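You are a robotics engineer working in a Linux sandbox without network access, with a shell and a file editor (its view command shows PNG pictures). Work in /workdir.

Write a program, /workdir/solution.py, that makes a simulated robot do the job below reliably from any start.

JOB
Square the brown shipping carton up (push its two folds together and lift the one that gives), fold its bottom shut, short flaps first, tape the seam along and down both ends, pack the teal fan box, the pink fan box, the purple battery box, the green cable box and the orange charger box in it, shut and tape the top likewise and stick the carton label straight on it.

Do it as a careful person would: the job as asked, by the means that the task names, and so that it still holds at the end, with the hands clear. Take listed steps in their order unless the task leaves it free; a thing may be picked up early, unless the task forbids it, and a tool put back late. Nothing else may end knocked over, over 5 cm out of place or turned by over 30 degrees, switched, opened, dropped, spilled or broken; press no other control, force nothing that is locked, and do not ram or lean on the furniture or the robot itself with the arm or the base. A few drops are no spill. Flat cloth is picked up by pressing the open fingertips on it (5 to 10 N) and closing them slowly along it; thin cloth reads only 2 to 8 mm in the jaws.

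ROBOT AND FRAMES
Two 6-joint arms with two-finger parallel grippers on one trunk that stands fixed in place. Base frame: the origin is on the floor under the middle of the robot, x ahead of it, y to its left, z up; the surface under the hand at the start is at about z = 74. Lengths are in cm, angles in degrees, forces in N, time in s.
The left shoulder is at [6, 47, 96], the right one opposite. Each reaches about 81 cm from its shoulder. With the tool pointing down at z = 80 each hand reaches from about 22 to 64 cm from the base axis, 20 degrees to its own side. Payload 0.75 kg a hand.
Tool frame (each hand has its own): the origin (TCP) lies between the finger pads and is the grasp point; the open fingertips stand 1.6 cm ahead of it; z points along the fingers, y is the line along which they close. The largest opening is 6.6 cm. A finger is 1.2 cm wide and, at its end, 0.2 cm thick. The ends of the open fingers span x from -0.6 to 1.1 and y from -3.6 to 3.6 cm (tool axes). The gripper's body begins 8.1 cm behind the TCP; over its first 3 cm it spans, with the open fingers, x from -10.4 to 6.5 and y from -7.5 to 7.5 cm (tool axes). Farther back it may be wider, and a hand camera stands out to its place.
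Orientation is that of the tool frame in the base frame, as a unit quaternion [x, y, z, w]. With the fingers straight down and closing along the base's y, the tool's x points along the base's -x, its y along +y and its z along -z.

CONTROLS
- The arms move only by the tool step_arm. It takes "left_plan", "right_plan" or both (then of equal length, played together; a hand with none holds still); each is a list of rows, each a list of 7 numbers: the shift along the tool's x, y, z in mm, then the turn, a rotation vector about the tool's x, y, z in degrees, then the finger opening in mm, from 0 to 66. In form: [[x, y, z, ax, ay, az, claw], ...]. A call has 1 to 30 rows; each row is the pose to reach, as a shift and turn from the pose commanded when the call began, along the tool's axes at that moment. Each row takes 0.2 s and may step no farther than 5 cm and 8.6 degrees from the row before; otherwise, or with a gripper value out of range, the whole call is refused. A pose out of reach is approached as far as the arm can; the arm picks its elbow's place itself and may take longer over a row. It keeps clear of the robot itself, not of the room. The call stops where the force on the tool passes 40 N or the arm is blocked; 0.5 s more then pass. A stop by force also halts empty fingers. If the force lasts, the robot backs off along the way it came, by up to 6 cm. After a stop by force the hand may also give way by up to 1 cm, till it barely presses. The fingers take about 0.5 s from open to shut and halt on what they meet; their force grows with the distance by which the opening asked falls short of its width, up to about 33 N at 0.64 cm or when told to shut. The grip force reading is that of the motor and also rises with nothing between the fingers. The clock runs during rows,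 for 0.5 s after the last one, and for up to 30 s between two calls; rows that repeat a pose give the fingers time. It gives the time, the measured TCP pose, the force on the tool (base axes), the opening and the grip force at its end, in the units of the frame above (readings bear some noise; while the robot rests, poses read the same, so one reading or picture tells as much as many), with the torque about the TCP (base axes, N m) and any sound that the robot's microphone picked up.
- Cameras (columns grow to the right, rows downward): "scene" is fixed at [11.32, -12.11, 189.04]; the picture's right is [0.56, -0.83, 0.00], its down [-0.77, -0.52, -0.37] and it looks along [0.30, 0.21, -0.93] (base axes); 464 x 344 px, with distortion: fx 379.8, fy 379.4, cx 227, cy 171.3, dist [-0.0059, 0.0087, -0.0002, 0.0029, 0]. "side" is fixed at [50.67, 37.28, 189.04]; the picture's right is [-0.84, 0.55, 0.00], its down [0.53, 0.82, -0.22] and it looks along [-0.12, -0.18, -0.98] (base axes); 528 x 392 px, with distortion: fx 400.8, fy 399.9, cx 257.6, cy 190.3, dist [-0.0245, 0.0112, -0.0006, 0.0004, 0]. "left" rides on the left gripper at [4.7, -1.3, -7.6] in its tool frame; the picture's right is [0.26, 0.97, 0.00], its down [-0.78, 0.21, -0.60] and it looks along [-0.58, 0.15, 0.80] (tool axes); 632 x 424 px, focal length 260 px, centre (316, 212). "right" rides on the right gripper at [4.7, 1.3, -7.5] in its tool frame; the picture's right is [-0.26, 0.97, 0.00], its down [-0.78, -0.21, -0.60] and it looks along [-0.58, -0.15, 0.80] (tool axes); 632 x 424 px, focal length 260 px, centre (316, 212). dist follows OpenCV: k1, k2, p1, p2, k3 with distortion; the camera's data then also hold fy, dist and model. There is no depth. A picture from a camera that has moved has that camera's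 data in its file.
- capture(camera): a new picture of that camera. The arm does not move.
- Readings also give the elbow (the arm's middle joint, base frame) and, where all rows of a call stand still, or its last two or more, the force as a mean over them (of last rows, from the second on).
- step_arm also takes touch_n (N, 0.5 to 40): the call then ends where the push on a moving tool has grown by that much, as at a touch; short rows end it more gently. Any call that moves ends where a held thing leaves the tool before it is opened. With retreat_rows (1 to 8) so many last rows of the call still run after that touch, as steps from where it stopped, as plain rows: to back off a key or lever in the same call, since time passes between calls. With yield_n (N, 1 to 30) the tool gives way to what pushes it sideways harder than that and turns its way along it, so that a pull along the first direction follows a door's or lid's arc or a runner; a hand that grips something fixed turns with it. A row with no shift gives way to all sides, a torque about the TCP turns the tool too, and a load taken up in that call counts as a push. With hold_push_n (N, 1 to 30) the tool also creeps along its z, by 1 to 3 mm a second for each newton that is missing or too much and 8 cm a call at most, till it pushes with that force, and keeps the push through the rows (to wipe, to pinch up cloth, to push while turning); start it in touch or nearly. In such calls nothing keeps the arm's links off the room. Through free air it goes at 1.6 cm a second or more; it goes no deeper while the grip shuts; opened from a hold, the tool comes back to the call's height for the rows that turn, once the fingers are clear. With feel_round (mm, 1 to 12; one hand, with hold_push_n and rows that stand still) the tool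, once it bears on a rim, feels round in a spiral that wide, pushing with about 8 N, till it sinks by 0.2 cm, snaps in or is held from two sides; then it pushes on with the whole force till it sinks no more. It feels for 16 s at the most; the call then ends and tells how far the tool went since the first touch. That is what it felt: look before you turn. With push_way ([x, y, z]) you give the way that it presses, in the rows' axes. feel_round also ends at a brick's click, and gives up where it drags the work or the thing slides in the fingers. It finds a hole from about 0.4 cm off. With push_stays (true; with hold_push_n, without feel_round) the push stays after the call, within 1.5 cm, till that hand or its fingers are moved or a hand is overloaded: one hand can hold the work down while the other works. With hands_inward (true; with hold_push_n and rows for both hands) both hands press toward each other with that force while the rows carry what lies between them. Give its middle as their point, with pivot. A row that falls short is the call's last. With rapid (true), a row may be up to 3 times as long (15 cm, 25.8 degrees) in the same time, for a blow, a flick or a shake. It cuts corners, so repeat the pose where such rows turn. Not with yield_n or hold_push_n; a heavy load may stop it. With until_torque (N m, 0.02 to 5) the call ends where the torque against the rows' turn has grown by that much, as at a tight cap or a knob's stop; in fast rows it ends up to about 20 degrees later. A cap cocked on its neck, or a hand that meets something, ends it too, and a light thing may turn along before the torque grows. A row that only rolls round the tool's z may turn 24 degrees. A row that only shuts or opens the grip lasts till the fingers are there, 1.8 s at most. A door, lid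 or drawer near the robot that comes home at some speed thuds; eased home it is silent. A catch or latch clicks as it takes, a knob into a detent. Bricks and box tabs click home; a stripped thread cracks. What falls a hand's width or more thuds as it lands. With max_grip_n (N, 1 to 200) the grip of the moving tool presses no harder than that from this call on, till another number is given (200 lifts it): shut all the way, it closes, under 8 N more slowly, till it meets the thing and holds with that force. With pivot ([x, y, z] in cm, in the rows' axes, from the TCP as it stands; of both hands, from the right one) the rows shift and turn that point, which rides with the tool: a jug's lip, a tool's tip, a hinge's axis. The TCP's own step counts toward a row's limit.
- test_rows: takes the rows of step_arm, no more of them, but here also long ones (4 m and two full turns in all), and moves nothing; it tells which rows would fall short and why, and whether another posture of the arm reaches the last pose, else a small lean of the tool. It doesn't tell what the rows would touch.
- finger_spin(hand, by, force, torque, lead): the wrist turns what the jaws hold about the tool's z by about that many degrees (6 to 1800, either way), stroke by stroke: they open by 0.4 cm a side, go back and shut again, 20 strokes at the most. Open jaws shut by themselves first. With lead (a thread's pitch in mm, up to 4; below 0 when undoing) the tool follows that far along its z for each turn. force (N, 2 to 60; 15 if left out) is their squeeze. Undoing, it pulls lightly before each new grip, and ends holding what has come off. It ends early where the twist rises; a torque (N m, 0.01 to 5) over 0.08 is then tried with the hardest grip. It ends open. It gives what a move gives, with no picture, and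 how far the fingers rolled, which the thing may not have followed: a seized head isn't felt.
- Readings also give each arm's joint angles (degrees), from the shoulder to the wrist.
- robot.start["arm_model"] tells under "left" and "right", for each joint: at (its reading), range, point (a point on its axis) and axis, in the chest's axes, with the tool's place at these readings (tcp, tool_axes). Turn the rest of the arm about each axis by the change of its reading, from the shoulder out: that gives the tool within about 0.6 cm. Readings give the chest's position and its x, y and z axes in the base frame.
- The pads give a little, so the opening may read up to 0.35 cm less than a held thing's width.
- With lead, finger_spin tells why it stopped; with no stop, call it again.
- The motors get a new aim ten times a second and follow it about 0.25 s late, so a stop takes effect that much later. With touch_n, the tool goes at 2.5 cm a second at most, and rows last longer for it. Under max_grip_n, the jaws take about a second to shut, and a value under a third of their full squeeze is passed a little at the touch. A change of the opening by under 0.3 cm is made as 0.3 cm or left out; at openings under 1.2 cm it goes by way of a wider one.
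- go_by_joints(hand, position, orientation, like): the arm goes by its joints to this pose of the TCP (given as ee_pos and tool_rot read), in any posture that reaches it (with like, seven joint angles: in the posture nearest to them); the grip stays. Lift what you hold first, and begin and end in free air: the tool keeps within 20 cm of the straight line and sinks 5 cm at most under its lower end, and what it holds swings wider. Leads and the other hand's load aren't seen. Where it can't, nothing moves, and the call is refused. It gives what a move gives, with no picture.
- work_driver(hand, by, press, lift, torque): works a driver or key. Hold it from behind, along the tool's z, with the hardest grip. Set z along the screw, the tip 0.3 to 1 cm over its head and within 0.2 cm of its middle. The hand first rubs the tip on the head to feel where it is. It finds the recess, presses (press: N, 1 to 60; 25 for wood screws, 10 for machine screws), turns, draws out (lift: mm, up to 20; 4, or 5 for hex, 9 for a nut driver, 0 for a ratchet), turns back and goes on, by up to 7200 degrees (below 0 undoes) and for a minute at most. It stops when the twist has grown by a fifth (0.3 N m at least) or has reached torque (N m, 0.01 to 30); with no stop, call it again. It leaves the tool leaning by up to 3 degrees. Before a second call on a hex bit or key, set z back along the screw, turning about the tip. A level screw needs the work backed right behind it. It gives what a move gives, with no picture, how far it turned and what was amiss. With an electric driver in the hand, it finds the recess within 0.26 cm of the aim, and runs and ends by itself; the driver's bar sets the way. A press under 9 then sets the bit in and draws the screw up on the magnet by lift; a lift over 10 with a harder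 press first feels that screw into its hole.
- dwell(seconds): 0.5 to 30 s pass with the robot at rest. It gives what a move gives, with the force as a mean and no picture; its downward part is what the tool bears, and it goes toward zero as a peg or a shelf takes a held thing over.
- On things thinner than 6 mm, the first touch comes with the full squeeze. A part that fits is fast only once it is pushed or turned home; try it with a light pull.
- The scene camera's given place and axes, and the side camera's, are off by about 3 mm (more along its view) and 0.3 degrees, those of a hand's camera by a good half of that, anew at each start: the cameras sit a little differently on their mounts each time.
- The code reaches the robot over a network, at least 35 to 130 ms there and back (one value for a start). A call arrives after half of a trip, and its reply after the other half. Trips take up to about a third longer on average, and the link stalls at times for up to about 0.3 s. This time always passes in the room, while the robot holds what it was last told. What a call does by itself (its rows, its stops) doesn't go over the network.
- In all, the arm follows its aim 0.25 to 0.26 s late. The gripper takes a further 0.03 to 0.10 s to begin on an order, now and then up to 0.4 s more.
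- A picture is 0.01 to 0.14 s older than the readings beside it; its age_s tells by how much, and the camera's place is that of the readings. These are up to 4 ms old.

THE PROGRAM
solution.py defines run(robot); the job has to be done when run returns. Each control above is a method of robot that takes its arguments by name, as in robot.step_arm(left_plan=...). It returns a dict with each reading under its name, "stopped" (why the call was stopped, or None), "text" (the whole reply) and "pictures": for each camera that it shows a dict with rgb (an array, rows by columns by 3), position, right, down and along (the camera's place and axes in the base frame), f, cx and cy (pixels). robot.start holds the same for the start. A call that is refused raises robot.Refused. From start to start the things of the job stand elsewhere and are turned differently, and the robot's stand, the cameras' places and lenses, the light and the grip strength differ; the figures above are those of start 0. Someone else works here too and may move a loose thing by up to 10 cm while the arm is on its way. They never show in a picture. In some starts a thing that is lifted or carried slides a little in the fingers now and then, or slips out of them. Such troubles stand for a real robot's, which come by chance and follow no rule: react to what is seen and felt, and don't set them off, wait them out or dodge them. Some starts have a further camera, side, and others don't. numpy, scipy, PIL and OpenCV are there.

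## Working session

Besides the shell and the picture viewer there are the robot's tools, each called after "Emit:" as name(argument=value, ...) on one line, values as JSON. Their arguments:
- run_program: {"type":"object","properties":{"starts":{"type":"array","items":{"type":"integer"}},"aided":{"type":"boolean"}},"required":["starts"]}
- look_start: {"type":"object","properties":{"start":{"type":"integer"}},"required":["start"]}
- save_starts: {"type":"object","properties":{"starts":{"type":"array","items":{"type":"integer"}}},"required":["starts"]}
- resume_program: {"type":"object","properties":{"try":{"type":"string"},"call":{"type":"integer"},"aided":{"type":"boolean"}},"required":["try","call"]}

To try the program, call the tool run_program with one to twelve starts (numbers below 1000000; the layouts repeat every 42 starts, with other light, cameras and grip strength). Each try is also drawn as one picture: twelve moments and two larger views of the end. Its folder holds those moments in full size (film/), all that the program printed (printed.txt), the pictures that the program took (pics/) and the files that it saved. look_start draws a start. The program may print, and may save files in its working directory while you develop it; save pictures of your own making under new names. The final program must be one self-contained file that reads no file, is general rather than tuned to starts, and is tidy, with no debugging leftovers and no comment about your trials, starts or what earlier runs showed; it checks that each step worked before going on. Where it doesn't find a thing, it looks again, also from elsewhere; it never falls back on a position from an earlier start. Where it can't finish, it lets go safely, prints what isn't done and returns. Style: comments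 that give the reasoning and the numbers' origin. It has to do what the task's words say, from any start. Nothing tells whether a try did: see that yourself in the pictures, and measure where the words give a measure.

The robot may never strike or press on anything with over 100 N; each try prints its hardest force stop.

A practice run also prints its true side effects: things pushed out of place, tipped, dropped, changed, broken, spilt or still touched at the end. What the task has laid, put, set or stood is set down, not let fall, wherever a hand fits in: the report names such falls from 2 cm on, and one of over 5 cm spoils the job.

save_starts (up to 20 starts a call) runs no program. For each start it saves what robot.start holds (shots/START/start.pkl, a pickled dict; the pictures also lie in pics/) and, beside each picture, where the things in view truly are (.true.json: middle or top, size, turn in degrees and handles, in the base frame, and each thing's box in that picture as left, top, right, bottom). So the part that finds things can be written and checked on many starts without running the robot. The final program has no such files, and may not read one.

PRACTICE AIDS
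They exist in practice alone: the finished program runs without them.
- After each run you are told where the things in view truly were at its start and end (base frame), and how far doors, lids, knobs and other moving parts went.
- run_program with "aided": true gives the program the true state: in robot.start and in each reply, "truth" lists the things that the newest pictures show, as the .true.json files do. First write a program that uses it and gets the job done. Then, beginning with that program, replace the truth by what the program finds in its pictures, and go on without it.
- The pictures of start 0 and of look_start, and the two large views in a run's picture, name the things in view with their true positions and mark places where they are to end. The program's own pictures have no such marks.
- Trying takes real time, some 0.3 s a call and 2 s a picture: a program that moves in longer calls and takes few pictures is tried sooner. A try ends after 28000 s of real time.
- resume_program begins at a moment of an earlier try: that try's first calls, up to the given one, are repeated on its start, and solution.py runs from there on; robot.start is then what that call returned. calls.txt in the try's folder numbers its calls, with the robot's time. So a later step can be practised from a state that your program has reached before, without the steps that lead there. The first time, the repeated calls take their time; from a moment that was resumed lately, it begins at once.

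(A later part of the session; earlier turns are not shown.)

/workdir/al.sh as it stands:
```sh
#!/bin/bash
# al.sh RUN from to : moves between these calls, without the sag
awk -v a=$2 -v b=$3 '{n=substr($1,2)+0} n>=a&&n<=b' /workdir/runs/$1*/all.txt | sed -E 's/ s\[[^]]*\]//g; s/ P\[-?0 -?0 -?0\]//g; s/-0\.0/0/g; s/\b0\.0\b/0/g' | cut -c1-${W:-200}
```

```bash
cd /workdir && cat src/2_eyes.py src/3_things.py
```

```text
# ---------------------------------------------------------------------------------------------
# Seeing
# ---------------------------------------------------------------------------------------------

def block(size, centre=(0, 0, 0)):
    """Points along the edges of a box."""
    grid = np.array(list(itertools.product((-1, -0.5, 0, 0.5, 1), repeat=3)))
    return grid[(np.abs(grid) == 1).sum(1) >= 2] * size / 2 + centre


def disc(radius, centre):
    return np.array([vec(cos(a), sin(a), 0) * radius + centre for a in range(0, 360, 20)])


def line(start, by):
    return np.linspace(start, start + by, 16)


def placed(place, *parts):
    return [place() + part @ place.axes.T for part in parts]


class View:
    """A picture with its camera's pose, and its pixels sorted by colour."""

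    def __init__(self, picture, white):
        self.rgb = picture["rgb"]
        self.position = vec(*picture["position"])
        self.axes = np.column_stack([picture["right"], picture["down"], picture["along"]])
        self.focal = vec(picture["f"], picture.get("fy", picture["f"]))
        self.centre = vec(picture["cx"], picture["cy"])
        self.lens = picture.get("dist", np.zeros(5))
        self.white = white
        self.sums = {}

    def project(self, points):
        """Pixel coordinates (a pixel's middle is at .5) and depth."""
        local = (points - self.position) @ self.axes
        x, y = (local[:, :2] / np.maximum(local[:, 2:], 0.1)).T
        k1, k2, p1, p2, k3 = self.lens
        r = np.minimum(x * x + y * y, 1.5)
        scale = 1 + r * (k1 + r * (k2 + r * k3))
        bent = np.column_stack([x * scale + 2 * p1 * x * y + p2 * (r + 2 * x * x),
                                y * scale + p1 * (r + 2 * y * y) + 2 * p2 * x * y])
        return bent * self.focal + self.centre, local[:, 2]

    def sample(self, image, points):
        """The image's values at these points (rows by columns by 3); 0 where they are out of view."""
        pixels, depth = self.project(points.reshape(-1, 3))
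        pixels[depth < 2] = -10
        pixels = (np.clip(pixels, -10, 2000) - 0.5).astype(np.float32).reshape(*points.shape[:2], 2)
        return cv2.remap(image.astype(np.float32), pixels, None, cv2.INTER_LINEAR)

    @cached_property
    def hsv(self):
        return cv2.split(cv2.cvtColor(cv2.GaussianBlur((self.rgb / self.white).astype(np.float32), (0, 0), 0.6),
                                      cv2.COLOR_RGB2HSV))

    @cached_property
    def masks(self):
        """The hue bands lie midway between the things' own hues."""
        hue, saturation, value = self.hsv
        coloured = (saturation > 0.24) & (saturation * value > 0.06)
        # The teal box is only some 20 degrees off the table's hue, so that is taken from the picture.
        teal = np.median(np.r_[hue[coloured & (hue > 140) & (hue < 175)], [163] * 500]) + 9
        bands = dict(red=(352, 373), brown=(13, 55), green=(65, 138), table=(138, teal), teal=(teal, 200),
                     purple=(245, 300), pink=(300, 352))
        masks = {name: coloured & ((hue - a) % 360 < b - a) for name, (a, b) in bands.items()}
        return dict(masks, orange=masks["brown"] & (hue < 29) & (saturation > 0.44), white=~coloured & (value > 0.62),
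                    dark=~coloured & (value <= 0.62), none=np.zeros_like(coloured))

    def mask(self, *colours):
        return np.any([self.masks[colour] for colour in colours], axis=0)

    @property
    def tan(self):
        """How deep a brown each pixel is: about 0.4 on the card and 0.7 on the tape."""
        return self.hsv[1] * self.masks["brown"]

    @property
    def shade(self):
        return -np.log(self.hsv[2] + 0.02)

    def band(self, image, points, across, width):
        """How far `across` from these points a band of this width stands out in the image, and by how much."""
        offsets, count = np.arange(-160, 161) / 20, int(width * 20)
        profile = self.sample(image, points[:, None] + offsets[:, None] * across).mean(0)
        inner, outer = (np.convolve(profile, np.ones(k), "same") for k in (count + 1, count + 17))
        contrast = (inner / (count + 1) - (outer - inner) / 16) * (np.abs(offsets) < 4)
        return offsets[contrast.argmax()], contrast.max()

    def votes(self, paint):
        """+1 on the thing's colours, -1 on those that it cannot have, 0 on what may hide it."""
        return self.mask(*paint[0]).astype(np.float32) - self.mask(*paint[1])

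    def covered(self, paint, part):
        """The sum of the votes inside the outline of a convex part, to a fraction of a pixel."""
        if paint not in self.sums:
            self.sums[paint] = np.pad(np.cumsum(self.votes(paint), axis=1), ((0, 0), (1, 1)))
        sums = self.sums[paint]
        pixels, depth = self.project(part)
        if (depth > 2).sum() < 3:
            return 0.0
        a = cv2.convexHull(pixels[depth > 2].astype(np.float32))[:, 0].astype(float)
        b = np.roll(a, 1, axis=0)
        y = np.arange(max(0, np.ceil(a[:, 1].min() * 2 - 0.5)), min(len(sums) * 2, a[:, 1].max() * 2 - 0.5)) / 2 + 0.25
        share = (y[:, None] - a[:, 1]) / (b[:, 1] - a[:, 1] + 1e-9)
        x, crosses = a[:, 0] + share * (b[:, 0] - a[:, 0]), (share >= 0) & (share <= 1)
        ends = np.clip([np.where(crosses, x, 1e4).min(1), np.where(crosses, x, -1e4).max(1)], 0, sums.shape[1] - 2)
        row, column = y.astype(int), ends.astype(int)
        at_ends = sums[row, column] + (ends - column) * (sums[row, column + 1] - sums[row, column])
        return float((at_ends[1] - at_ends[0]).sum() / 2)


def cover(views, paint, parts):
    return sum(view.covered(paint, part) for view in views for part in parts)


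def fit(views, paint, shape, guess, spread):
    """The numbers for which the outline of shape(*numbers) covers the thing's colours best.

    `spread` is how far each number may be from its guess: a coarse scan of that range keeps the
    simplex search that follows off a neighbour's edge.
    """
    guess, spread = vec(*guess), vec(*spread)

    def cost(scaled):
        return 1e-3 * scaled @ scaled - cover(views, paint, shape(*(guess + scaled * spread)))

    best = np.zeros(len(guess))
    for width in (1.0, 0.4):
        for axis in np.eye(len(guess)):
            best = min((best + axis * k for k in np.linspace(-width, width, 9)), key=cost)
    for size in (0.2, 0.05):
        best = minimize(cost, best, method="Nelder-Mead", options=dict(
            initial_simplex=np.vstack([best, best + size * np.eye(len(guess))]), xatol=0.004, fatol=1e9)).x
    return guess + best * spread


def evidence(views, paint, parts):
    """The share of the known pixels in the outline that are the thing's, and how many cm2 these are."""
    good = bad = area = 0.0
    for view in views:
        own = sum(view.covered((paint[0], ("none",)), part) for part in parts)
        good, bad = good + own, bad - sum(view.covered((("none",), paint[1]), part) for part in parts)
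        area = max(area, own * (np.linalg.norm(parts[0].mean(0) - view.position) / view.focal[0]) ** 2)
    return good / max(good + bad, 1), area


class Eyes:
    """Takes pictures and puts their cameras where they truly are."""

    def __init__(self, robot, arms):
        self.robot, self.arms = robot, arms
        self.white = {name: self.white_of(picture["rgb"]) for name, picture in robot.start["pictures"].items()}
        self.fixed = [name for name in self.white if name not in ("left", "right")]
        self.shift = {name: np.zeros(2) for name in self.fixed}

    @staticmethod
    def white_of(rgb):
        """A camera's white: the brightest of the nearly grey pixels, which are paper or wall."""
        pixels = rgb.reshape(-1, 3).astype(float)
        grey = pixels[pixels.min(1) > 0.72 * pixels.max(1)]
        low, high = np.percentile(grey.sum(1), [88, 98])
        return grey[(grey.sum(1) >= low) & (grey.sum(1) <= high)].mean(0)

    def picture(self, name):
        return self.robot.capture(camera=name)["pictures"][name]

    def room(self):
        """New views from the fixed cameras."""
        views = [View(self.picture(name), self.white[name]) for name in self.fixed]
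        for name, view in zip(self.fixed, views):
            view.centre += self.shift[name]
        return views

    def line_up(self, views, paint, parts):
        """Shifts the fixed cameras' pictures so that they show these parts where the hands see them."""
        for name, view in zip(self.fixed, views):
            def shape(right, down):
                slope = view.axes[:, :2] @ (vec(right, down) / view.focal)
                return [part + np.outer((part - view.position) @ view.axes[:, 2], slope) for part in parts]
            self.shift[name] = np.clip(fit([view], paint, shape, (0, 0), (5, 5)), -8, 8)
            view.centre += self.shift[name]

    def hand(self, arm):
        view = View(self.picture(arm.name), self.white[arm.name])
        view.position, view.axes = self.true_camera(arm, arm.angles, view, arm.offset, arm.mount)
        return view

    @staticmethod
    def true_camera(arm, angles, view, offset, mount):
        (read, read_axes), (true, true_axes) = arm.forward(angles), arm.forward(angles + offset)
        change = true_axes @ read_axes.T
        return true + change @ (view.position - read) + true_axes @ mount[:3], change @ view.axes @ turned(mount[3:])

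    # Postures in which both hand cameras see the leaflet ahead, with the wrists bent so differently
    # that each joint's offset shows.
    CALIBRATION_POSTURES = np.array([[65, -25, 143, -76, 47, 91], [52, 8, 89, -29, 49, 18], [25, -2, 113, 56, 32, -74],
                                     [70, -29, 143, -90, 34, -83], [82, 1, 122, -72, 73, -43]], float)
    # Expected size of the six offsets and of the camera's shift and turn, from the robot's description.
    CALIBRATION_SPREAD = vec(1.5, 0.4, 0.4, 2.5, 2.5, 2.5, 0.17, 0.17, 0.17, 0.17, 0.17, 0.17)

    def calibrate(self):
        """Finds the joints' offsets as those with which the rays to the same specks meet."""
        shots = []
        for posture in self.CALIBRATION_POSTURES:
            self.arms.move({arm: Way(*arm.forward(posture), OPEN, at=TCP) for arm in self.arms.both},
                           step=4, turn=8, swing=True, hold=1)
            for arm in self.arms.both:
                shots.append((arm, arm.angles, View(self.picture(arm.name), self.white[arm.name])))
        unknowns = self.adjust(shots, *self.match(shots))
        for arm, values in zip(self.arms.both, unknowns.reshape(2, 12)):
            arm.aim, arm.wanted = (q + values[:6] - arm.offset for q in (arm.aim, arm.wanted))
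            arm.offset, arm.mount = values[:6], values[6:]
            arm.way = Way(*arm.forward(arm.aim), OPEN, at=TCP)
            self.white[arm.name] = np.median([self.white_of(v.rgb) for a, _, v in shots if a is arm], axis=0)

    @staticmethod
    def match(shots):
        """Specks seen in three or more shots: for each sighting its speck, its shot and its ray's slopes."""
        sift, matcher = cv2.SIFT_create(contrastThreshold=0.02, enable_precise_upscale=True), cv2.BFMatcher()
        slopes, looks = [], []
        for _, _, view in shots:
            points, look = sift.detectAndCompute(cv2.cvtColor(view.rgb, cv2.COLOR_RGB2GRAY), None)
            slopes.append((np.array([p.pt for p in points]) + 0.5 - view.centre) / view.focal)
            looks.append(np.sqrt(look / look.sum(1, keepdims=True)))
        groups = {}
        for i, j in itertools.combinations(range(len(shots)), 2):
            pairs = np.array([(m.queryIdx, m.trainIdx) for m, second in matcher.knnMatch(looks[i], looks[j], k=2)
                              if m.distance < 0.75 * second.distance]).reshape(-1, 2).astype(int)
            # Specks on the fingers stay put in the picture and tell nothing.
            pairs = pairs[np.linalg.norm(slopes[i][pairs[:, 0]] - slopes[j][pairs[:, 1]], axis=1) > 0.01]
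            if len(pairs) < 12:
                continue
            _, agree = cv2.findEssentialMat(slopes[i][pairs[:, 0]], slopes[j][pairs[:, 1]], np.eye(3),
                                            cv2.RANSAC, 0.999, 0.003)
            if agree is not None and agree.sum() >= 12:
                for a, b in pairs[agree.ravel() > 0]:
                    group = groups.get((i, a), frozenset({(i, a)})) | groups.get((j, b), frozenset({(j, b)}))
                    groups.update(dict.fromkeys(group, group))
        tracks = [g for g in set(groups.values()) if 3 <= len(g) == len({shot for shot, _ in g})]
        if len(tracks) < 30:
            raise Trouble("the hand cameras show too little to calibrate the arms by")
        seen = np.array([(k, shot, *slopes[shot][point]) for k, track in enumerate(tracks) for shot, point in track])
        return seen[:, 0].astype(int), seen[:, 1].astype(int), seen[:, 2:]

    def adjust(self, shots, speck, shot, slopes):
        """Bundle adjustment by Gauss-Newton steps; `width` is the miss (a slope) beyond which a sighting fades."""
        spread = np.tile(self.CALIBRATION_SPREAD, 2)
        unknowns = np.zeros(24)

        def cameras(values):
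            own = dict(zip(self.arms.both, values.reshape(2, 12)))
            poses = [self.true_camera(arm, angles, view, own[arm][:6], own[arm][6:]) for arm, angles, view in shots]
            return np.array([p for p, _ in poses])[shot], np.array([a for _, a in poses])[shot]

        def misses(origin, axes, points):
            local = np.einsum("nji,nj->ni", axes, points[speck] - origin)
            depth = np.maximum(local[:, 2:], 3)
            return local[:, :2] / depth - slopes, depth

        def per_speck(values):
            total = np.zeros((speck.max() + 1, *values.shape[1:]))
            np.add.at(total, speck, values)
            return total

        for width in vec(25, 15, 10, 6, 4, 3, 2, 2, 1.5, 1, 1, 1) / 260:
            origin, axes = cameras(unknowns)
            rays = np.einsum("nij,nj->ni", axes, np.c_[slopes, np.ones(len(slopes))])
            across = np.eye(3) - rays[:, :, None] * rays[:, None, :] / (rays ** 2).sum(1)[:, None, None]
            trust = np.ones(len(rays))
            for _ in range(5):
                weighted = across * (trust + 1e-6)[:, None, None]
                points = np.linalg.solve(per_speck(weighted) + 1e-9 * np.eye(3), per_speck(weighted @ origin[..., None]))[..., 0]
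                miss, depth = misses(origin, axes, points)
                trust = (depth[:, 0] > 12) / (1 + (miss ** 2).sum(1) / width ** 2) ** 2
            weight = (np.sqrt(trust * (per_speck(trust)[speck] > 1.5)) / (width / 2))[:, None, None]
            by_point = weight * np.stack([misses(origin, axes, points + 1e-3 * d)[0] - miss for d in np.eye(3)], 2) / 1e-3
            by_unknown = weight * np.stack([misses(*cameras(unknowns + 1e-3 * d), points)[0] - miss
                                            for d in np.eye(24)], 2) / 1e-3
            # The specks' own places are solved for and taken out (Schur complement).
            rest = np.concatenate([by_unknown, weight * miss[..., None]], axis=2)
            transposed = by_point.transpose(0, 2, 1)
            follow = np.linalg.solve(per_speck(transposed @ by_point) + 1e-6 * np.eye(3), per_speck(transposed @ rest))
            rest = (rest - by_point @ follow[speck]).reshape(-1, 25)
            unknowns -= np.linalg.solve(rest[:, :24].T @ rest[:, :24] + np.diag(spread ** -2),
                                        rest[:, :24].T @ rest[:, 24] + unknowns / spread ** 2)
        if (trust > 0.25).mean() < 0.4:
            raise Trouble("the hand cameras' pictures do not agree with one another")
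        return unknowns


# ---------------------------------------------------------------------------------------------
# The things. Sizes are measured on them; each has its own frame, with heights above the table.
# ---------------------------------------------------------------------------------------------

def table_grid(height):
    """Points a cm apart over the part of the table that the hands reach."""
    x, y = np.meshgrid(np.arange(14.0, 76), np.arange(-56.0, 70), indexing="ij")
    return np.dstack([x, y, np.full_like(x, TABLE + height)])


@dataclass(frozen=True)
class Thing:
    name: str
    paint: tuple        # its colours, and those that show where it is not
    parts: tuple        # its coloured parts, each a convex cloud of points
    patch: float        # half the width of the first part, by which it is sought
    area: float         # cm2 of its colours that a clear view shows at least
    period: float = 180
    share: float = 0.75  # of the outline that has its colours at least

    def shape(self, x, y, yaw):
        return placed(Place(x, y, yaw), *self.parts)

    def refine(self, views, guess, spread=(2, 2, 8)):
        """Its place near the guess, or None if what is there does not look like it."""
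        x, y, yaw = fit(views, self.paint, self.shape, (guess.x, guess.y, guess.yaw), spread)
        share, area = evidence(views, self.paint, self.shape(x, y, yaw))
        return Place(x, y, wrap(yaw, self.period)) if share > self.share and area > self.area else None

    def search(self, views, allowed=lambda points: True):
        """Its place anywhere on the table. Steep views count most, as low ones smear it along their line."""
        middle = self.parts[0].mean(0)
        grid = table_grid(middle[2])
        seen = sum(view.sample(view.mask(*self.paint[0]), grid) * view.axes[2, 2] ** 2 for view in views)
        spots = cv2.GaussianBlur(seen, (0, 0), self.patch) - cv2.GaussianBlur(seen, (0, 0), 2 * self.patch)
        spots *= allowed(grid)
        for _ in range(3):
            spot = grid[np.unravel_index(spots.argmax(), spots.shape)]
            guesses = [Place(*spot[:2], yaw).moved(*-middle[:2]) for yaw in np.arange(0, self.period, 6)]
            guess = max(guesses, key=lambda place: cover(views, self.paint, placed(place, *self.parts)))
            place = self.refine(views, guess, (1 + self.patch, 1 + self.patch, 15))
            if place:
                return place
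            spots[np.linalg.norm(grid - spot, axis=2) < 2 * self.patch] = 0
        return None


def standing(size):
    return block(vec(*size), (0, 0, size[2] / 2))


FAN, SMALL, CHARGER = (18.4, 5.9, 6.6), (7.2, 4.0, 2.4), (7.0, 4.2, 3.4)
SIZES = dict(teal=FAN, pink=FAN, purple=SMALL, green=SMALL, orange=CHARGER)
BOXES = {colour: Thing(colour + " box", ((colour,), ("table",)), (standing(size),), size[1] / 2,
                       0.25 * size[0] * size[1]) for colour, size in SIZES.items()}

# From near by, over the dark table, a hand camera overexposes them, the orange one to a pale brown.
PALE_BOXES = {colour: replace(box, paint=(("brown" if colour == "orange" else colour, "white"), ("table",)))
              for colour, box in BOXES.items()}

CARD = ("brown",), ("table", "white")
FLAT_CARTON = Thing("flat carton", CARD, (standing((28.4, 42.7, 1.1)),), 10, 400)

# The tape gun lies on its side, x from the handle to the nose; its roll's hub and its handle are red.
GUN = Thing("tape gun", (("red",), ("table", "brown", "white")),
            (disc(3.7, (3.63, 0.85, 5.3)), block(vec(13.0, 2.15, 2.85), (-8.85, -1.8, 2.85))), 3, 35, 360)

LABEL_SIZE, LABEL_HEIGHT = vec(11.4, 7.6, 0), 7.5
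LABEL = Thing("label", (("white",), ("table", "dark")), (block(LABEL_SIZE, (0, 0, LABEL_HEIGHT)),), 3, 40)

# The squared carton, x across it and y along its seams: half its outer size, and its panels.
WIDE, LONG, WALL, FLAP = 9.35, 12.9, 10.1, 9.15
BOARD = 0.35  # the card's thickness; the folds lie in its inner face
BOTTOM, TOP = 19.4, 10.4  # height of the shut bottom while it stands on its top flaps, and of the shut top


def upper_edge(side, angle):
    """Of the carton lying open toward the robot, its end walls at `angle` to the table (90 is square)."""
    across = 2 * (WIDE - BOARD)
    return vec(0, side * (LONG - BOARD + BOARD * sin(angle)) - across * cos(angle), 2 * BOARD + across * sin(angle))


def tube(x, y, yaw, angle):
    section = [vec(0, LONG, 0), vec(0, -LONG, 0), upper_edge(1, angle), upper_edge(-1, angle)]
    return placed(Place(x, y, yaw), np.array([p + X * k * (WALL / 2 + FLAP) for p in section for k in (-1, 0, 1)]))


def carton(height, share=0.75):
    """The square carton with an outline this high, as its flaps stand."""
    return Thing("carton", CARD, (standing((2 * WIDE, 2 * LONG, height)),), 8, 200, share=share)


def creased(top):
    """With only its long flaps standing."""
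    flaps = (block(vec(BOARD, 2 * LONG, FLAP), (side * WIDE, 0, top + FLAP / 2 - BOARD)) for side in (-1, 1))
    return replace(carton(top, 0.5), parts=(*carton(top).parts, *flaps))


HEADSTAND, OPEN_CARTON = carton(WALL + 2 * FLAP, 0.4), carton(BOARD + WALL + FLAP, 0.5)


@dataclass(frozen=True)
class Block:
    """Something to keep clear of."""
    place: Place
    size: tuple

    def gap(self, points):
        beyond = np.abs(self.place.local(points)) - vec(*self.size) * (0.5, 0.5, 1)
        return np.linalg.norm(np.maximum(beyond, 0), axis=-1) + np.minimum(beyond.max(-1), 0)


def gun_blocks(gun):
    """Handle, roll (as an eight-pointed star within its circle's reach) and nose."""
    return [Block(gun.moved(-8.0, -1.2), (14.8, 3.4, 4.3)), Block(gun.moved(12.5, -3.6), (5.7, 5.2, 5.6)),
            *(Block(gun.moved(3.63, 0.85, a), (10.9, 4.5, 5.8)) for a in (0, 45, 90, 135))]


def feeder_block(label):
    return Block(label.moved(2.6), (11.8, 12.0, LABEL_HEIGHT))


# The robot's own base plate and the arms' pedestals on it, with the margin that the robot keeps from them.
BASE = [Block(Place(0, 0), (35, 160, 9.7)), *(Block(Place(0, y), (35, 28, 14)) for y in (-47, 47))]
# The hand behind its fingers, in the tool's axes: their rail, the camera, the bracket opposite it, the wrist.
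HAND_BODY = np.r_[block(vec(3.6, 15, 2.5), (0, 0, -9.35)), block(vec(2.3, 5, 2.2), (5.35, 0, -8.5)),
                  block(vec(4.9, 5.2, 4), (-7.95, 0, -11.5)), block(vec(6, 7, 6), (0, 0, -HAND))]


def clearance(tcp, axes, blocks):
    return min(b.gap(tcp + HAND_BODY @ axes.T).min() for b in blocks)
```

```bash
cd /workdir && ./al.sh 145_start0 382 450; grep -n "While" runs/145_start0/log.txt | cut -c1-200
```

```text
#382 fold_far_flap:1429 R p[33.6 -5.2 93.0] e[0.1 0 -0.3] F[3 4 -2] o6.60
#387 approach:947 R p[30.0 -24.7 88.2] e[0.2 0.1 0.3] F[0 -0 2] o5.60
#394 approach:947 R p[18.6 -33.0 88.2] e[0.3 0.3 0.3] F[2 4 0] o5.60
#397 approach:947 R p[24.3 -29.7 87.8] e[-0.1 -0.1 -0.1] F[-2 -1 1] o5.60
#403 approach:947 R p[18.6 -32.8 88.3] e[0.3 0.4 0.4] F[2 3 -0] o5.60
#406 approach:947 R p[24.2 -29.8 87.7] e[-0.1 -0.1 -0.2] F[-2 -2 0] o5.60
#413 push_again:343 L p[41.5 11.7 84.7] e[0.3 0.1 0.3] P[-0 -0 -12] F[0 -0 19] o6.60
#417 approach:947 R p[24.5 -29.5 88.1] e[0.2 0.2 0.2] F[0 0 3] o5.60
#424 approach:947 R p[18.5 -33.0 88.2] e[0.2 0.2 0.3] F[2 3 -1] o5.60
#427 approach:947 R p[24.2 -29.7 87.8] e[-0.2 -0.1 -0.1] F[-3 -1 0] o5.60
#433 approach:947 R p[18.6 -32.8 88.2] e[0.3 0.4 0.3] F[2 2 0] o5.60
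#436 approach:947 R p[24.2 -29.7 87.7] e[-0.2 -0.3 -0.2] F[-4 -2 1] o5.60
#443 push_again:343 L p[41.5 11.8 84.8] e[0.3 0.1 0.3] P[-0 -0 -12] F[-0 0 20] o6.60
#447 approach:947 R p[24.5 -29.0 88.2] e[0.1 0.5 0.3] F[0 1 2] o5.60
21:While taping, the arm was stopped: stopped in row 5 (right hand): the held thing left the tool; the commanded pose is now the measured one.
48:While taping the bottom to the other end, the arm was stopped: stopped in row 5 (right hand): the held thing left the tool; the commanded pose is now the measured one.
78:While taping, the tape gun is not found from near by.
85:While taping, the tape gun is not found from near by.
92:While taping, the tape gun is not found from near by.
99:While taping, the tape gun is not found from near by.
106:While taping, the tape gun is not found from near by.
108:While taping the top to one end, the tape does not take.
115:While taping, the tape gun is not found from near by.
121:While taping, the arm was stopped: right hand out of reach, approached as far as the arm can.
127:While taping the top to one end, it found no way there; nothing moved.
131:While taping, the arm was stopped: right hand out of reach, approached as far as the arm can.
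136:While taping the top to one end, it found no way there; nothing moved.
```

View /workdir/runs/145_start0/fail533.png

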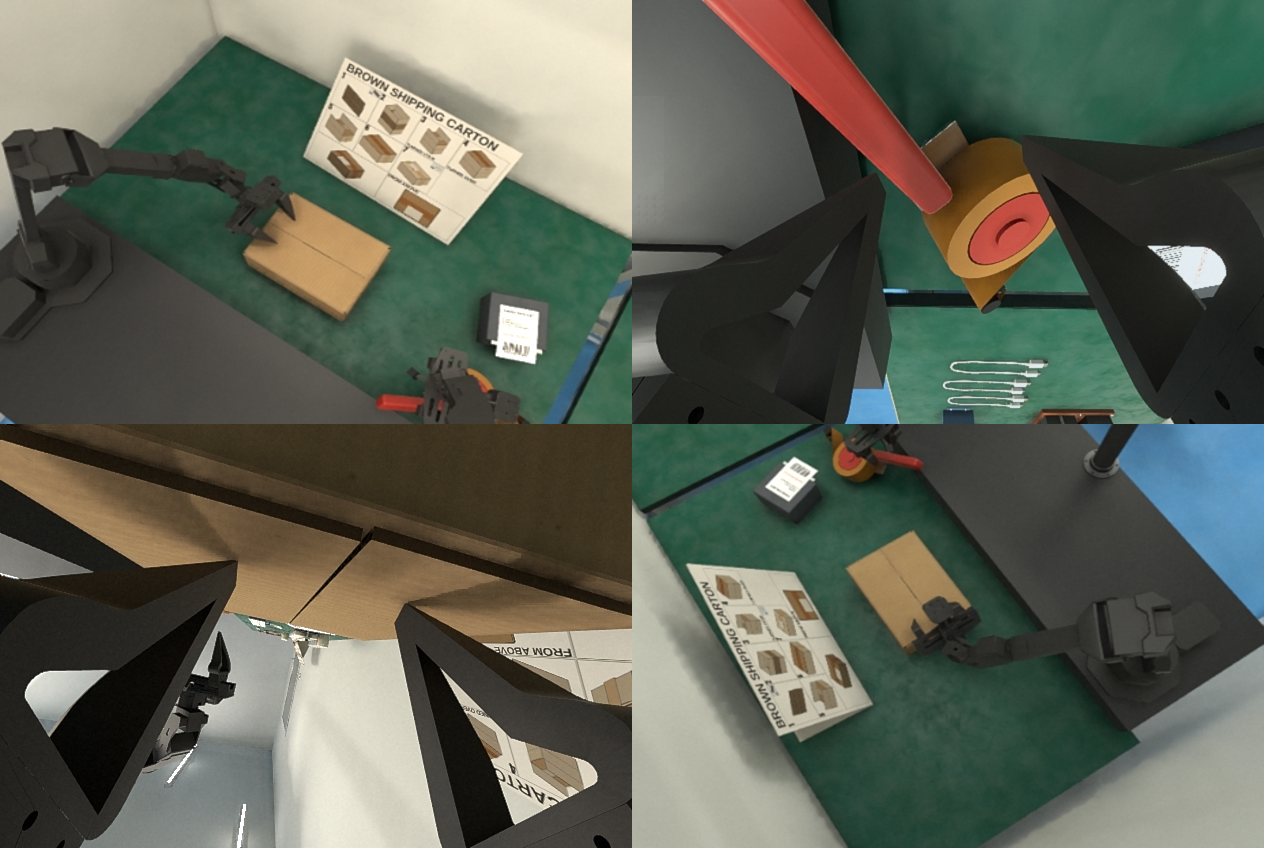

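```bash
cd /workdir && sed -n '14,50p;72,92p' runs/145_start0/log.txt | cut -c1-230; ./al.sh 145_start0 100 125;  ./al.sh 145_start0 204 222
```

```text
headstand 77997.69689642474 49985.84510090389
== 2 standing it bottom up: call 77 t=132 cpu=1 carton 33.5 4.2 0 | C[24.6 4.3 88.1]-90/90 bbf-1 carton[45.5 -39.3 81.5]-68/0 lbf-1
creased Place(x=np.float64(33.54877082832832), y=np.float64(4.1571327199530375), yaw=np.float64(0.23239660082016655)) Place(x=np.float64(33.64878943359054), y=np.float64(4.171437495890418), yaw=np.float64(-0.1379802939787993))
== 3 folding the bottom shut: call 96 t=179 cpu=1 carton 33.6 4.2 -0 | C[25.1 4.5 88.1]-86/90 carton[45.5 -39.3 81.5]-68/0
taped 0.0 [-1  1  0  0  1  1  1  0  1  0  1  1  1  0  1  1 11  1  1  0  0  0  0  0]
approach tape gun [ 38.8 -21.9   1.2] [ 38.7 -22.6   2.2]
   ! 105 {'stopped in row 5 (right hand)': 'the held thing left the tool; the commanded pose is now the '} [('33.5 13.1 95.0', '-0 0 5'), ('31.6 -24.1 84.1', '0 0 0')]
While taping, the arm was stopped: stopped in row 5 (right hand): the held thing left the tool; the commanded pose is now the measured one.
taped 0.0 [-1  0  0 -1  0  1  1  0  0  0  0  1  0  0  0  1 12  0  1 -1 -1  0  0  0]
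approach tape gun [ 38.7 -22.6   2.2] [ 38.3 -22.8   1.8]
aim [0.7 0.6 0.1 0.4] [ 3.3  3.4 -4.1]
   ! 125 {'heard': 'rip, rip'}
   ! 126 {'heard': 'rip, rip'}
corner 2.6 0.005479606294343853 [ 0.2 -0.9 -2.5]
   ! 129 {'heard': 'rip'}
   ! 132 {'heard': 'snap'}
strip ['rip, rip', 'rip, rip', 'rip', 'snap']
   ! 137 {'stopped in row 13 (right hand)': 'the force on the tool changed by as much as was asked; the c'} [('33.5 13.2 94.9', '0 0 2'), ('30.0 -24.2 77.3', '0 0 0')]
   ! 138 {'stopped in row 4 (right hand)': 'the force on the tool changed by as much as was asked; the c'} [('33.5 13.2 94.9', '0 -0 -0'), ('30.0 -24.3 77.2', '-1 1 4')]
taped 18.8 [34 33 33 32 32 32 31 31 31 31 31 30 31 31 31 33 28 41 41 40 40 40 40 40]
== 4 taping the bottom to one end: call 146 t=252 cpu=1 carton 34.3 5.0 3 | C[25.3 4.5 88.1]-86/90 carton[45.5 -39.3 81.5]-68/0
== 5 turning the carton round: call 178 t=292 cpu=1 carton 31.4 4.0 0 | C[40.7 4.2 88.1]91/90 carton[45.5 -39.3 81.5]-68/0
taped 4.6000000000000005 [69 69 54 37 34 30  1 -1  0  0  0  0  0  0  1  2  3  3  1  0  1  0  0  0]
approach tape gun [ 38.3 -22.8   1.8] [ 38.3 -22.7   2.6]
aim [1.1 0.6 0.3 0.2] [ 3.7  4.6 -0.6]
aim [0.3 0.6 0.3 0.2] [-4.5 -4.5 -7. ]
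   ! 201 {'heard': 'rip'}
   ! 202 {'heard': 'rip, rip, rip'}
corner 2.6 0.06167392611477851 [-0.4  0.1 -1.7]
   ! 205 {'heard': 'rip'}
   ! 208 {'heard': 'snap'}
strip ['rip', 'rip, rip, rip', 'rip', 'snap']
   ! 211 {'stopped in row 5 (right hand)': 'the held thing left the tool; the commanded pose is now the '} [('30.9 16.9 94.7', '-0 -1 3'), ('33.3 -24.3 102.6', '-0 -1 0')]
FAILED in 6 call 215 Trouble('the arm was stopped: stopped in row 5 (right hand): the held thing left the tool; C[40.7 4.2 88.1]91/90 carton[45.5 -39.3 81.5]-68/0 ['<lambda>:1941', 'tape_right_end:1648', 'return_gun:1537', 'put_gu
While taping the bottom to the other end, the arm was stopped: stopped in row 5 (right hand): the held thing left the tool; the commanded pose is now the measured one.
taped 18.8 [68 68 68 68 35 34 30 31 31 30 31 31 31 30 31 33 27 40 37 36 36 36 36 36]
== 6 taping the bottom to the other end: call 225 t=352 cpu=2 carton 31.3 4.2 1 | C[40.7 4.2 88.1]91/90 carton[45.5 -39.3 81.5]-68/0
taped 0.0 [ 0  0  0  0  0  0 -1  0  0  0 -1  0  0  0  0  3  1  1  1  0  0  0 16 37]
approach tape gun [ 38.3 -22.7   2.6]
approach tape gun [ 26.  -37.3 -39.7] [ 28.4 -37.3 -74.8]
approach tape gun [ 28.4 -37.3 -74.8]
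approach tape gun [ 26.  -37.3 -39.8] [ 28.3 -37.4 -74.5]
approach tape gun [ 28.3 -37.4 -74.5]
While taping, the tape gun is not found from near by.
taped 0.0 [ 0  1  0  0  0  0  0  0  0  0  0  0  0  0  0  3  1  1 -1  0  0  0 13 36]
approach tape gun [ 28.3 -37.4 -74.5]
approach tape gun [ 26.  -37.3 -39.9] [ 28.5 -37.2 -74. ]
approach tape gun [ 28.5 -37.2 -74. ]
approach tape gun [ 26.  -37.3 -40. ] [ 28.5 -37.1 -73.9]
approach tape gun [ 28.5 -37.1 -73.9]
While taping, the tape gun is not found from near by.
taped 0.0 [-1  0  0  1  0  0  0  0  0  0  0  0  0  0  1  3  1  1  1  0 -1  0 13 36]
approach tape gun [ 28.5 -37.1 -73.9]
approach tape gun [ 26.  -37.3 -39.9] [ 28.5 -37.2 -73.9]
approach tape gun [ 28.5 -37.2 -73.9]
approach tape gun [ 26.1 -37.3 -40.2] [ 28.4 -37.2 -74. ]
approach tape gun [ 28.4 -37.2 -74. ]
While taping, the tape gun is not found from near by.
#101 approach:947 R p[30.4 -23.9 88.0] e[0.1 0 0.1] F[0 0 2] o5.56
#103 take_gun:1509 R p[30.2 -24.6 77.0] e[-0.1 0.1 0.1] F[0 2 2] o5.56
#104 take_gun:1510 R p[30.2 -24.7 77.0] e[-0.1 0 0.1] F[-0 -0 5] o2.17
#105 take_gun:1512 R p[31.6 -24.6 82.1] e[0 0 0] F[0 0 0] o0.00
#106 push_again:343 L p[37.1 11.6 93.7] e[0.3 0 0.2] P[-0 0 -12] F[-1 -0 18] o6.60
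#111 approach:947 R p[30.5 -24.4 87.9] e[0.2 0.3 0] F[1 0 1] o5.58
#114 take_gun:1509 R p[29.9 -24.8 77.1] e[0.1 0.1 0.2] F[0 1 2] o5.58
#115 take_gun:1510 R p[29.9 -24.8 77.0] e[0.1 0.1 0.1] F[1 1 3] o2.17
#116 take_gun:1512 R p[38.5 -24.9 94.6] e[-0.3 -0.3 -0.9] F[-4 -3 -3] o2.18
#117 take_gun:1514 R p[27.9 -25.1 104.5] e[0 -0.2 0.1] F[1 1 -6] o2.17
#118 aim_gun:1556 R p[35.2 -15.2 98.4] e[-0.2 -0.2 0] F[-4 -1 -8] o2.17
#119 aim_gun:1558 R p[33.6 7.3 97.6] e[-0.4 0.3 0.1] F[-4 -4 -6] o2.17
#124 roll:1582 R p[33.9 8.0 96.9] e[-0.1 0 0.4] F[-3 -3 -6] o2.17
#125 roll:1582 R p[33.9 3.5 93.7] e[0.5 -0.5 0] P[0 -2 -8] F[2 4 6] o2.27
#204 roll:1582 R p[31.6 -12.0 92.8] e[0 -0.1 0.1] P[0 0 -1] F[-0 0 -2] o2.26
#205 roll:1582 R p[31.4 -9.5 92.2] e[0.1 -0.1 0.1] P[-0 6 -3] F[1 -7 -0] o2.27
#206 roll:1582 R p[31.4 -9.5 88.1] e[0 -0.1 0.2] P[-0 6 -3] F[0 -8 1] o2.27
#207 roll:1582 R p[31.6 -11.7 87.8] e[0.1 0.4 0.4] P[-0 3 -2] F[-4 -7 -1] o2.27
#208 roll:1582 R p[32.1 -18.8 87.5] e[0.2 0.1 0.1] F[5 3 -3] o2.27
#209 return_gun:1536 R p[31.4 -18.6 87.4] e[-0.4 0.2 0] F[-4 -2 -7] o2.27
#210 put_gun:1522 R p[28.0 -24.9 105.5] e[0.2 0.1 0.1] F[5 4 -3] o2.17
#211 put_gun:1523 R p[33.6 -24.6 100.4] e[0 0 0] F[-0 -1 0] o0.00
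#216 back_off:1911 L p[34.5 15.7 93.4] e[0.2 0.1 0] P[0 0 -12] F[0 -1 2] o6.60
#217 back_off:1913 L p[30.9 21.5 99.1] e[-0.2 0 -0.2] F[-0 -1 -3] o6.60
#218 lift:1735 L p[30.9 21.6 100.0] e[-0.2 0 -0.2] F[0 -0 -3] o6.60
#219 back_off:1911 R p[33.6 -24.6 100.4] e[0 0 0] F[1 0 -0] o0.60
#220 back_off:1913 R p[31.1 -24.8 108.5] e[0.1 0 -0.2] F[1 -0 -2] o0.60
#221 lift:1735 R p[31.1 -24.8 108.6] e[0.1 0 -0.1] F[1 2 -2] o0.60
```

```bash
cd /workdir && for d in runs/*; do if grep -qs "left the tool" $d/log.txt; then echo "$d calls=$(wc -l < $d/calls.txt) $(grep "^   ! .*left the tool" $d/log.txt | sed -E "s/\{'stopped in //; s/: 'the held.*\} / /; s/ +! //" | cut -c1-130 | tr '\n' '|')"; fi; done | sort -t/ -k2 -n | cut -c1-420; echo; for d in runs/*; do if [ -f $d/log.txt ] && grep -qs "^== \(4\|6\|8\|9\|1[0-6]\) " $d/log.txt; then echo -n "${d#runs/}:$(grep -c '^== \(4\|6\|8\|9\|1[0-6]\) ' $d/log.txt) "; fi; done
```

```text
runs/099_start13 calls=259 260 row 7 (left hand)': 'the held thing left the tool; the commanded pose is now the measured o'}|
runs/129_start4 calls=188 125 row 3 (right hand)' [('34.6 16.9 101.3', '-0 1 -0'), ('31.3 -28.9 95.2', '-0 1 -1')]|
runs/138_start17 calls=602 369 row 6 (left hand)' [('52.1 47.5 87.8', '0 -0 1'), ('28.4 -20.6 108.9', '1 0 1')]|437 row 6 (left hand)' [('39.9 45.6 87.7', '-1 0 -0'), ('28.4 -20.6 108.9', '-1 1 0')]|493 row 8 (right hand)' [('38.4 12.7 85.7', '-0 0 5'), ('44.1 -28.6 88.0', '-1 -1 -1')]|
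runs/145_start0 calls=641 105 row 5 (right hand)' [('33.5 13.1 95.0', '-0 0 5'), ('31.6 -24.1 84.1', '0 0 0')]|211 row 5 (right hand)' [('30.9 16.9 94.7', '-0 -1 3'), ('33.3 -24.3 102.6', '-0 -1 0')]|

082_start13:1 083_start13:2 086_start13:3 090_start13:1 095_start13:1 096_start13:5 098_start13:4 100_start13:5 101_start13:4 102_start13:4 103_start13:5 105_start13:5 106_start13:5 107_start13:5 109_start13:6 110_start13:8 113_start100:1 119_start17:2 119_start28:2 119_start4:2 120_start4:11 129_start5:8 129_start6:10 129_start8:9 129_start9:2 138_start13:9 138_start17:9 145_start0:8 145_start4:11 
```

```bash
cd /workdir && sed -n '103,107p;208,213p' runs/145_start0/calls.txt | cut -c1-260; cat src/8_pack.py
```

```text
103 186.9 s step_arm
104 187.9 s step_arm
105 189.8 s step_arm
106 190.7 s step_arm
107 193.6 s step_arm
208 337.0 s step_arm
209 337.8 s step_arm
210 339.0 s step_arm
211 341.0 s step_arm
212 341.1 s capture
213 341.2 s capture


# ---------------------------------------------------------------------------------------------
# Packing
# ---------------------------------------------------------------------------------------------

FLOOR = 0.75  # the folded bottom flaps
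SHELF = FLOOR + FAN[2]


@dataclass(frozen=True)
class Berth:
    """How a box is gripped, and where the middle of its bottom goes in the carton."""
    size: tuple
    point: np.ndarray
    axes: np.ndarray
    depth: float      # of the fingertips under the box's top
    dip: float = 90   # of the hand, along the box
    along: float = 0  # of the fingers from the box's middle

    @property
    def tips(self):
        return vec(self.along, 0, self.size[2] - self.depth)

    def holding(self, point, axes, claw=0.0):
        """The hand with the box's bottom at this point."""
        grip = pointing(0, self.dip)
        return Way(point, axes @ grip, claw, at=TIP - self.tips @ grip)

    def taking(self, box, lean, claw):
        """The hand at the standing box. If it leans sideways, the box tips square to the jaws as they shut."""
        return Way(box(*self.tips + Z * claw / 4 * abs(sin(lean))), box.axes @ rot(X, lean) @ pointing(0, self.dip), claw)

    def eyeing(self, box):
        """Turned as for the grip, so that the arm's errors are the same in the look and in the grip."""
        return looking(box(0, 0, self.size[2]), box.axes @ pointing(0, self.dip), 31 - self.size[2])

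    def tilted(self, by):
        """Gripped at another dip. In the carton the hand stands as before, so the box lands on one end."""
        axes = self.axes @ rot(Y, -by)
        rise = self.size[0] / 2 * (abs(axes[2, 0]) - abs(self.axes[2, 0]))
        return replace(self, dip=self.dip + by, axes=axes, point=self.point + rise * Z)


# The hand is nearly as wide as the carton, so the fans go in leaning and rock back against the long
# walls. The flat boxes lie on them, between the short flaps' ends. The charger box is too high for
# that; the fingers only just enter the gap between the fans, so it hangs from one end to reach down.
BERTHS = dict(teal=Berth(FAN, vec(5.7, 0, FLOOR + 1.0), rot(Y, -20) @ rot(Z, -90), 3.3),
              pink=Berth(FAN, vec(-5.7, 0, FLOOR + 1.0), rot(Y, 20) @ rot(Z, -90), 3.3),
              purple=Berth(SMALL, vec(4.6, -0.7, SHELF), rot(Z, 0), 1.7, 75),
              green=Berth(SMALL, vec(-4.6, -0.7, SHELF), rot(Z, 180), 1.7, 75),
              orange=Berth(CHARGER, vec(0, 5.8, 2.5), rot(X, -30) @ rot(Z, -90), 1.1, 120, 2.5))
OVER_FLAPS = BOARD + WALL + FLAP + 2.5


class Packer(Taper):

    def choose_grip(self, colour, box):
        """Either end ahead, and leaning no more than keeps the hand off the robot, the carton and the wall."""
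        blocks = *BASE, Block(self.carton, (2 * WIDE + 1, 2 * LONG + 1, OVER_FLAPS))
        leans = (0,) if SIZES[colour] == FAN else (0, -7, 7, -14, 14)

        def cost(grip):
            place, berth, lean = grip
            way = berth.taking(place, lean, OPEN)
            ways = way, *map(self.left.reaching, (way.backed(5), way.shifted(10 * Z), berth.eyeing(place)))
            angles = [self.left.solve(way, spare=2) for way in ways]
            if any(q is None for q in angles) or np.ptp(angles, axis=0).max() > 120:
                return np.inf
            body = np.vstack([way.tcp + HAND_BODY @ way.axes.T for way in ways])
            lack = max(1 - min(self.wall - 1 - body[:, 1].max(), *(b.gap(body).min() for b in blocks)), 0)
            straight = 3 * max(16 - min(q[4] for q in angles), 0)  # a straight wrist spins at the least move
            return 30 * lack + straight + abs(berth.dip - BERTHS[colour].dip) + 1.5 * abs(lean) + abs(angles[0][5]) / 30

        return min(itertools.product((box, box.moved(yaw=180)), (BERTHS[colour].tilted(by) for by in (0, -7, 7, -14, 14)),
                                     leans), key=cost)

    def holds(self, colour):
        """The pads give by up to 0.35 cm."""
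        return self.left.way.claw == 0 and -0.55 < self.left.opening - SIZES[colour][1] < 0.25

    def lift(self, arm):
        """Takes the hand straight up, until what it holds is over the carton's flaps."""
        way = replace(arm.way, push=0 * Z)
        heights = np.linspace(0, max(TABLE + OVER_FLAPS + 3 - (way.tcp + way.axes @ TIP)[2], 0), 5)
        self.move({arm: [arm.reaching(way.shifted(height * Z)) for height in heights[1:]]}, step=2.5)

    def pick(self, colour):
        """Grips the box and tells its berth."""
        left, size = self.left, SIZES[colour]

        def hover(box):
            self.boxes[colour] = box
            place, berth, _ = self.choose_grip(colour, box)
            return left.reaching(berth.eyeing(place))

        self.approach(left, PALE_BOXES[colour], self.boxes[colour], hover, lambda views: self.seek_box(colour, views))
        place, berth, lean = self.choose_grip(colour, self.boxes[colour])
        grip = berth.taking(place, lean, min(size[1] + 1.5 + abs(lean) / 20, OPEN))
        print('grip', colour, place, berth.dip, lean)
        self.move({left: left.reaching(grip.backed(berth.depth + 1.5))})
        self.arms.settle(left, within=0.12)
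        if self.arms.touch(left, grip, 8, step=1) < 0.6:
            self.arms.grip(0, left)
        if not self.holds(colour):
            self.arms.grip(grip.claw, left)
            raise Trouble(f"the fingers missed the {colour} box")
        return berth

    def stow(self, berth):
        left = self.left

        def station(height, inward=0.0):
            point = berth.point + vec(-inward * np.sign(berth.point[0]), 0, height)
            return berth.holding(self.carton(*point), self.carton.axes @ berth.axes)

        self.find_carton(OPEN_CARTON, self.right)
        upright = pointing(self.carton.yaw + heading(berth.axes @ X), 90) @ pointing(0, berth.dip).T
        above = left.reaching(berth.holding(self.carton(0, berth.point[1] / 2 + 1, OVER_FLAPS), upright))
        self.move({left: above}, swing=True)
        self.move({left: station(8, 0.8)}, step=2)
        self.move({left: station(1.5)}, step=1)
        self.move({left: station(-0.3)}, step=0.6, touching=True)
        self.arms.grip(min(berth.size[1] + 0.7, OPEN), left)
        self.move({left: left.way.backed(berth.depth + 1)}, step=1, touching=True)
        self.move({left: left.reaching(replace(above, claw=None, at=TIP))})

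    def pack(self, colour):
        for attempt in range(6):
            try:
                if not self.holds(colour):
                    berth = self.pick(colour)
                self.lift(self.left)
                self.stow(berth)
                del self.boxes[colour]
                return
            except Trouble as trouble:
                print('retry', trouble)
                if attempt == 5:
                    raise
                self.lift(self.left)
```

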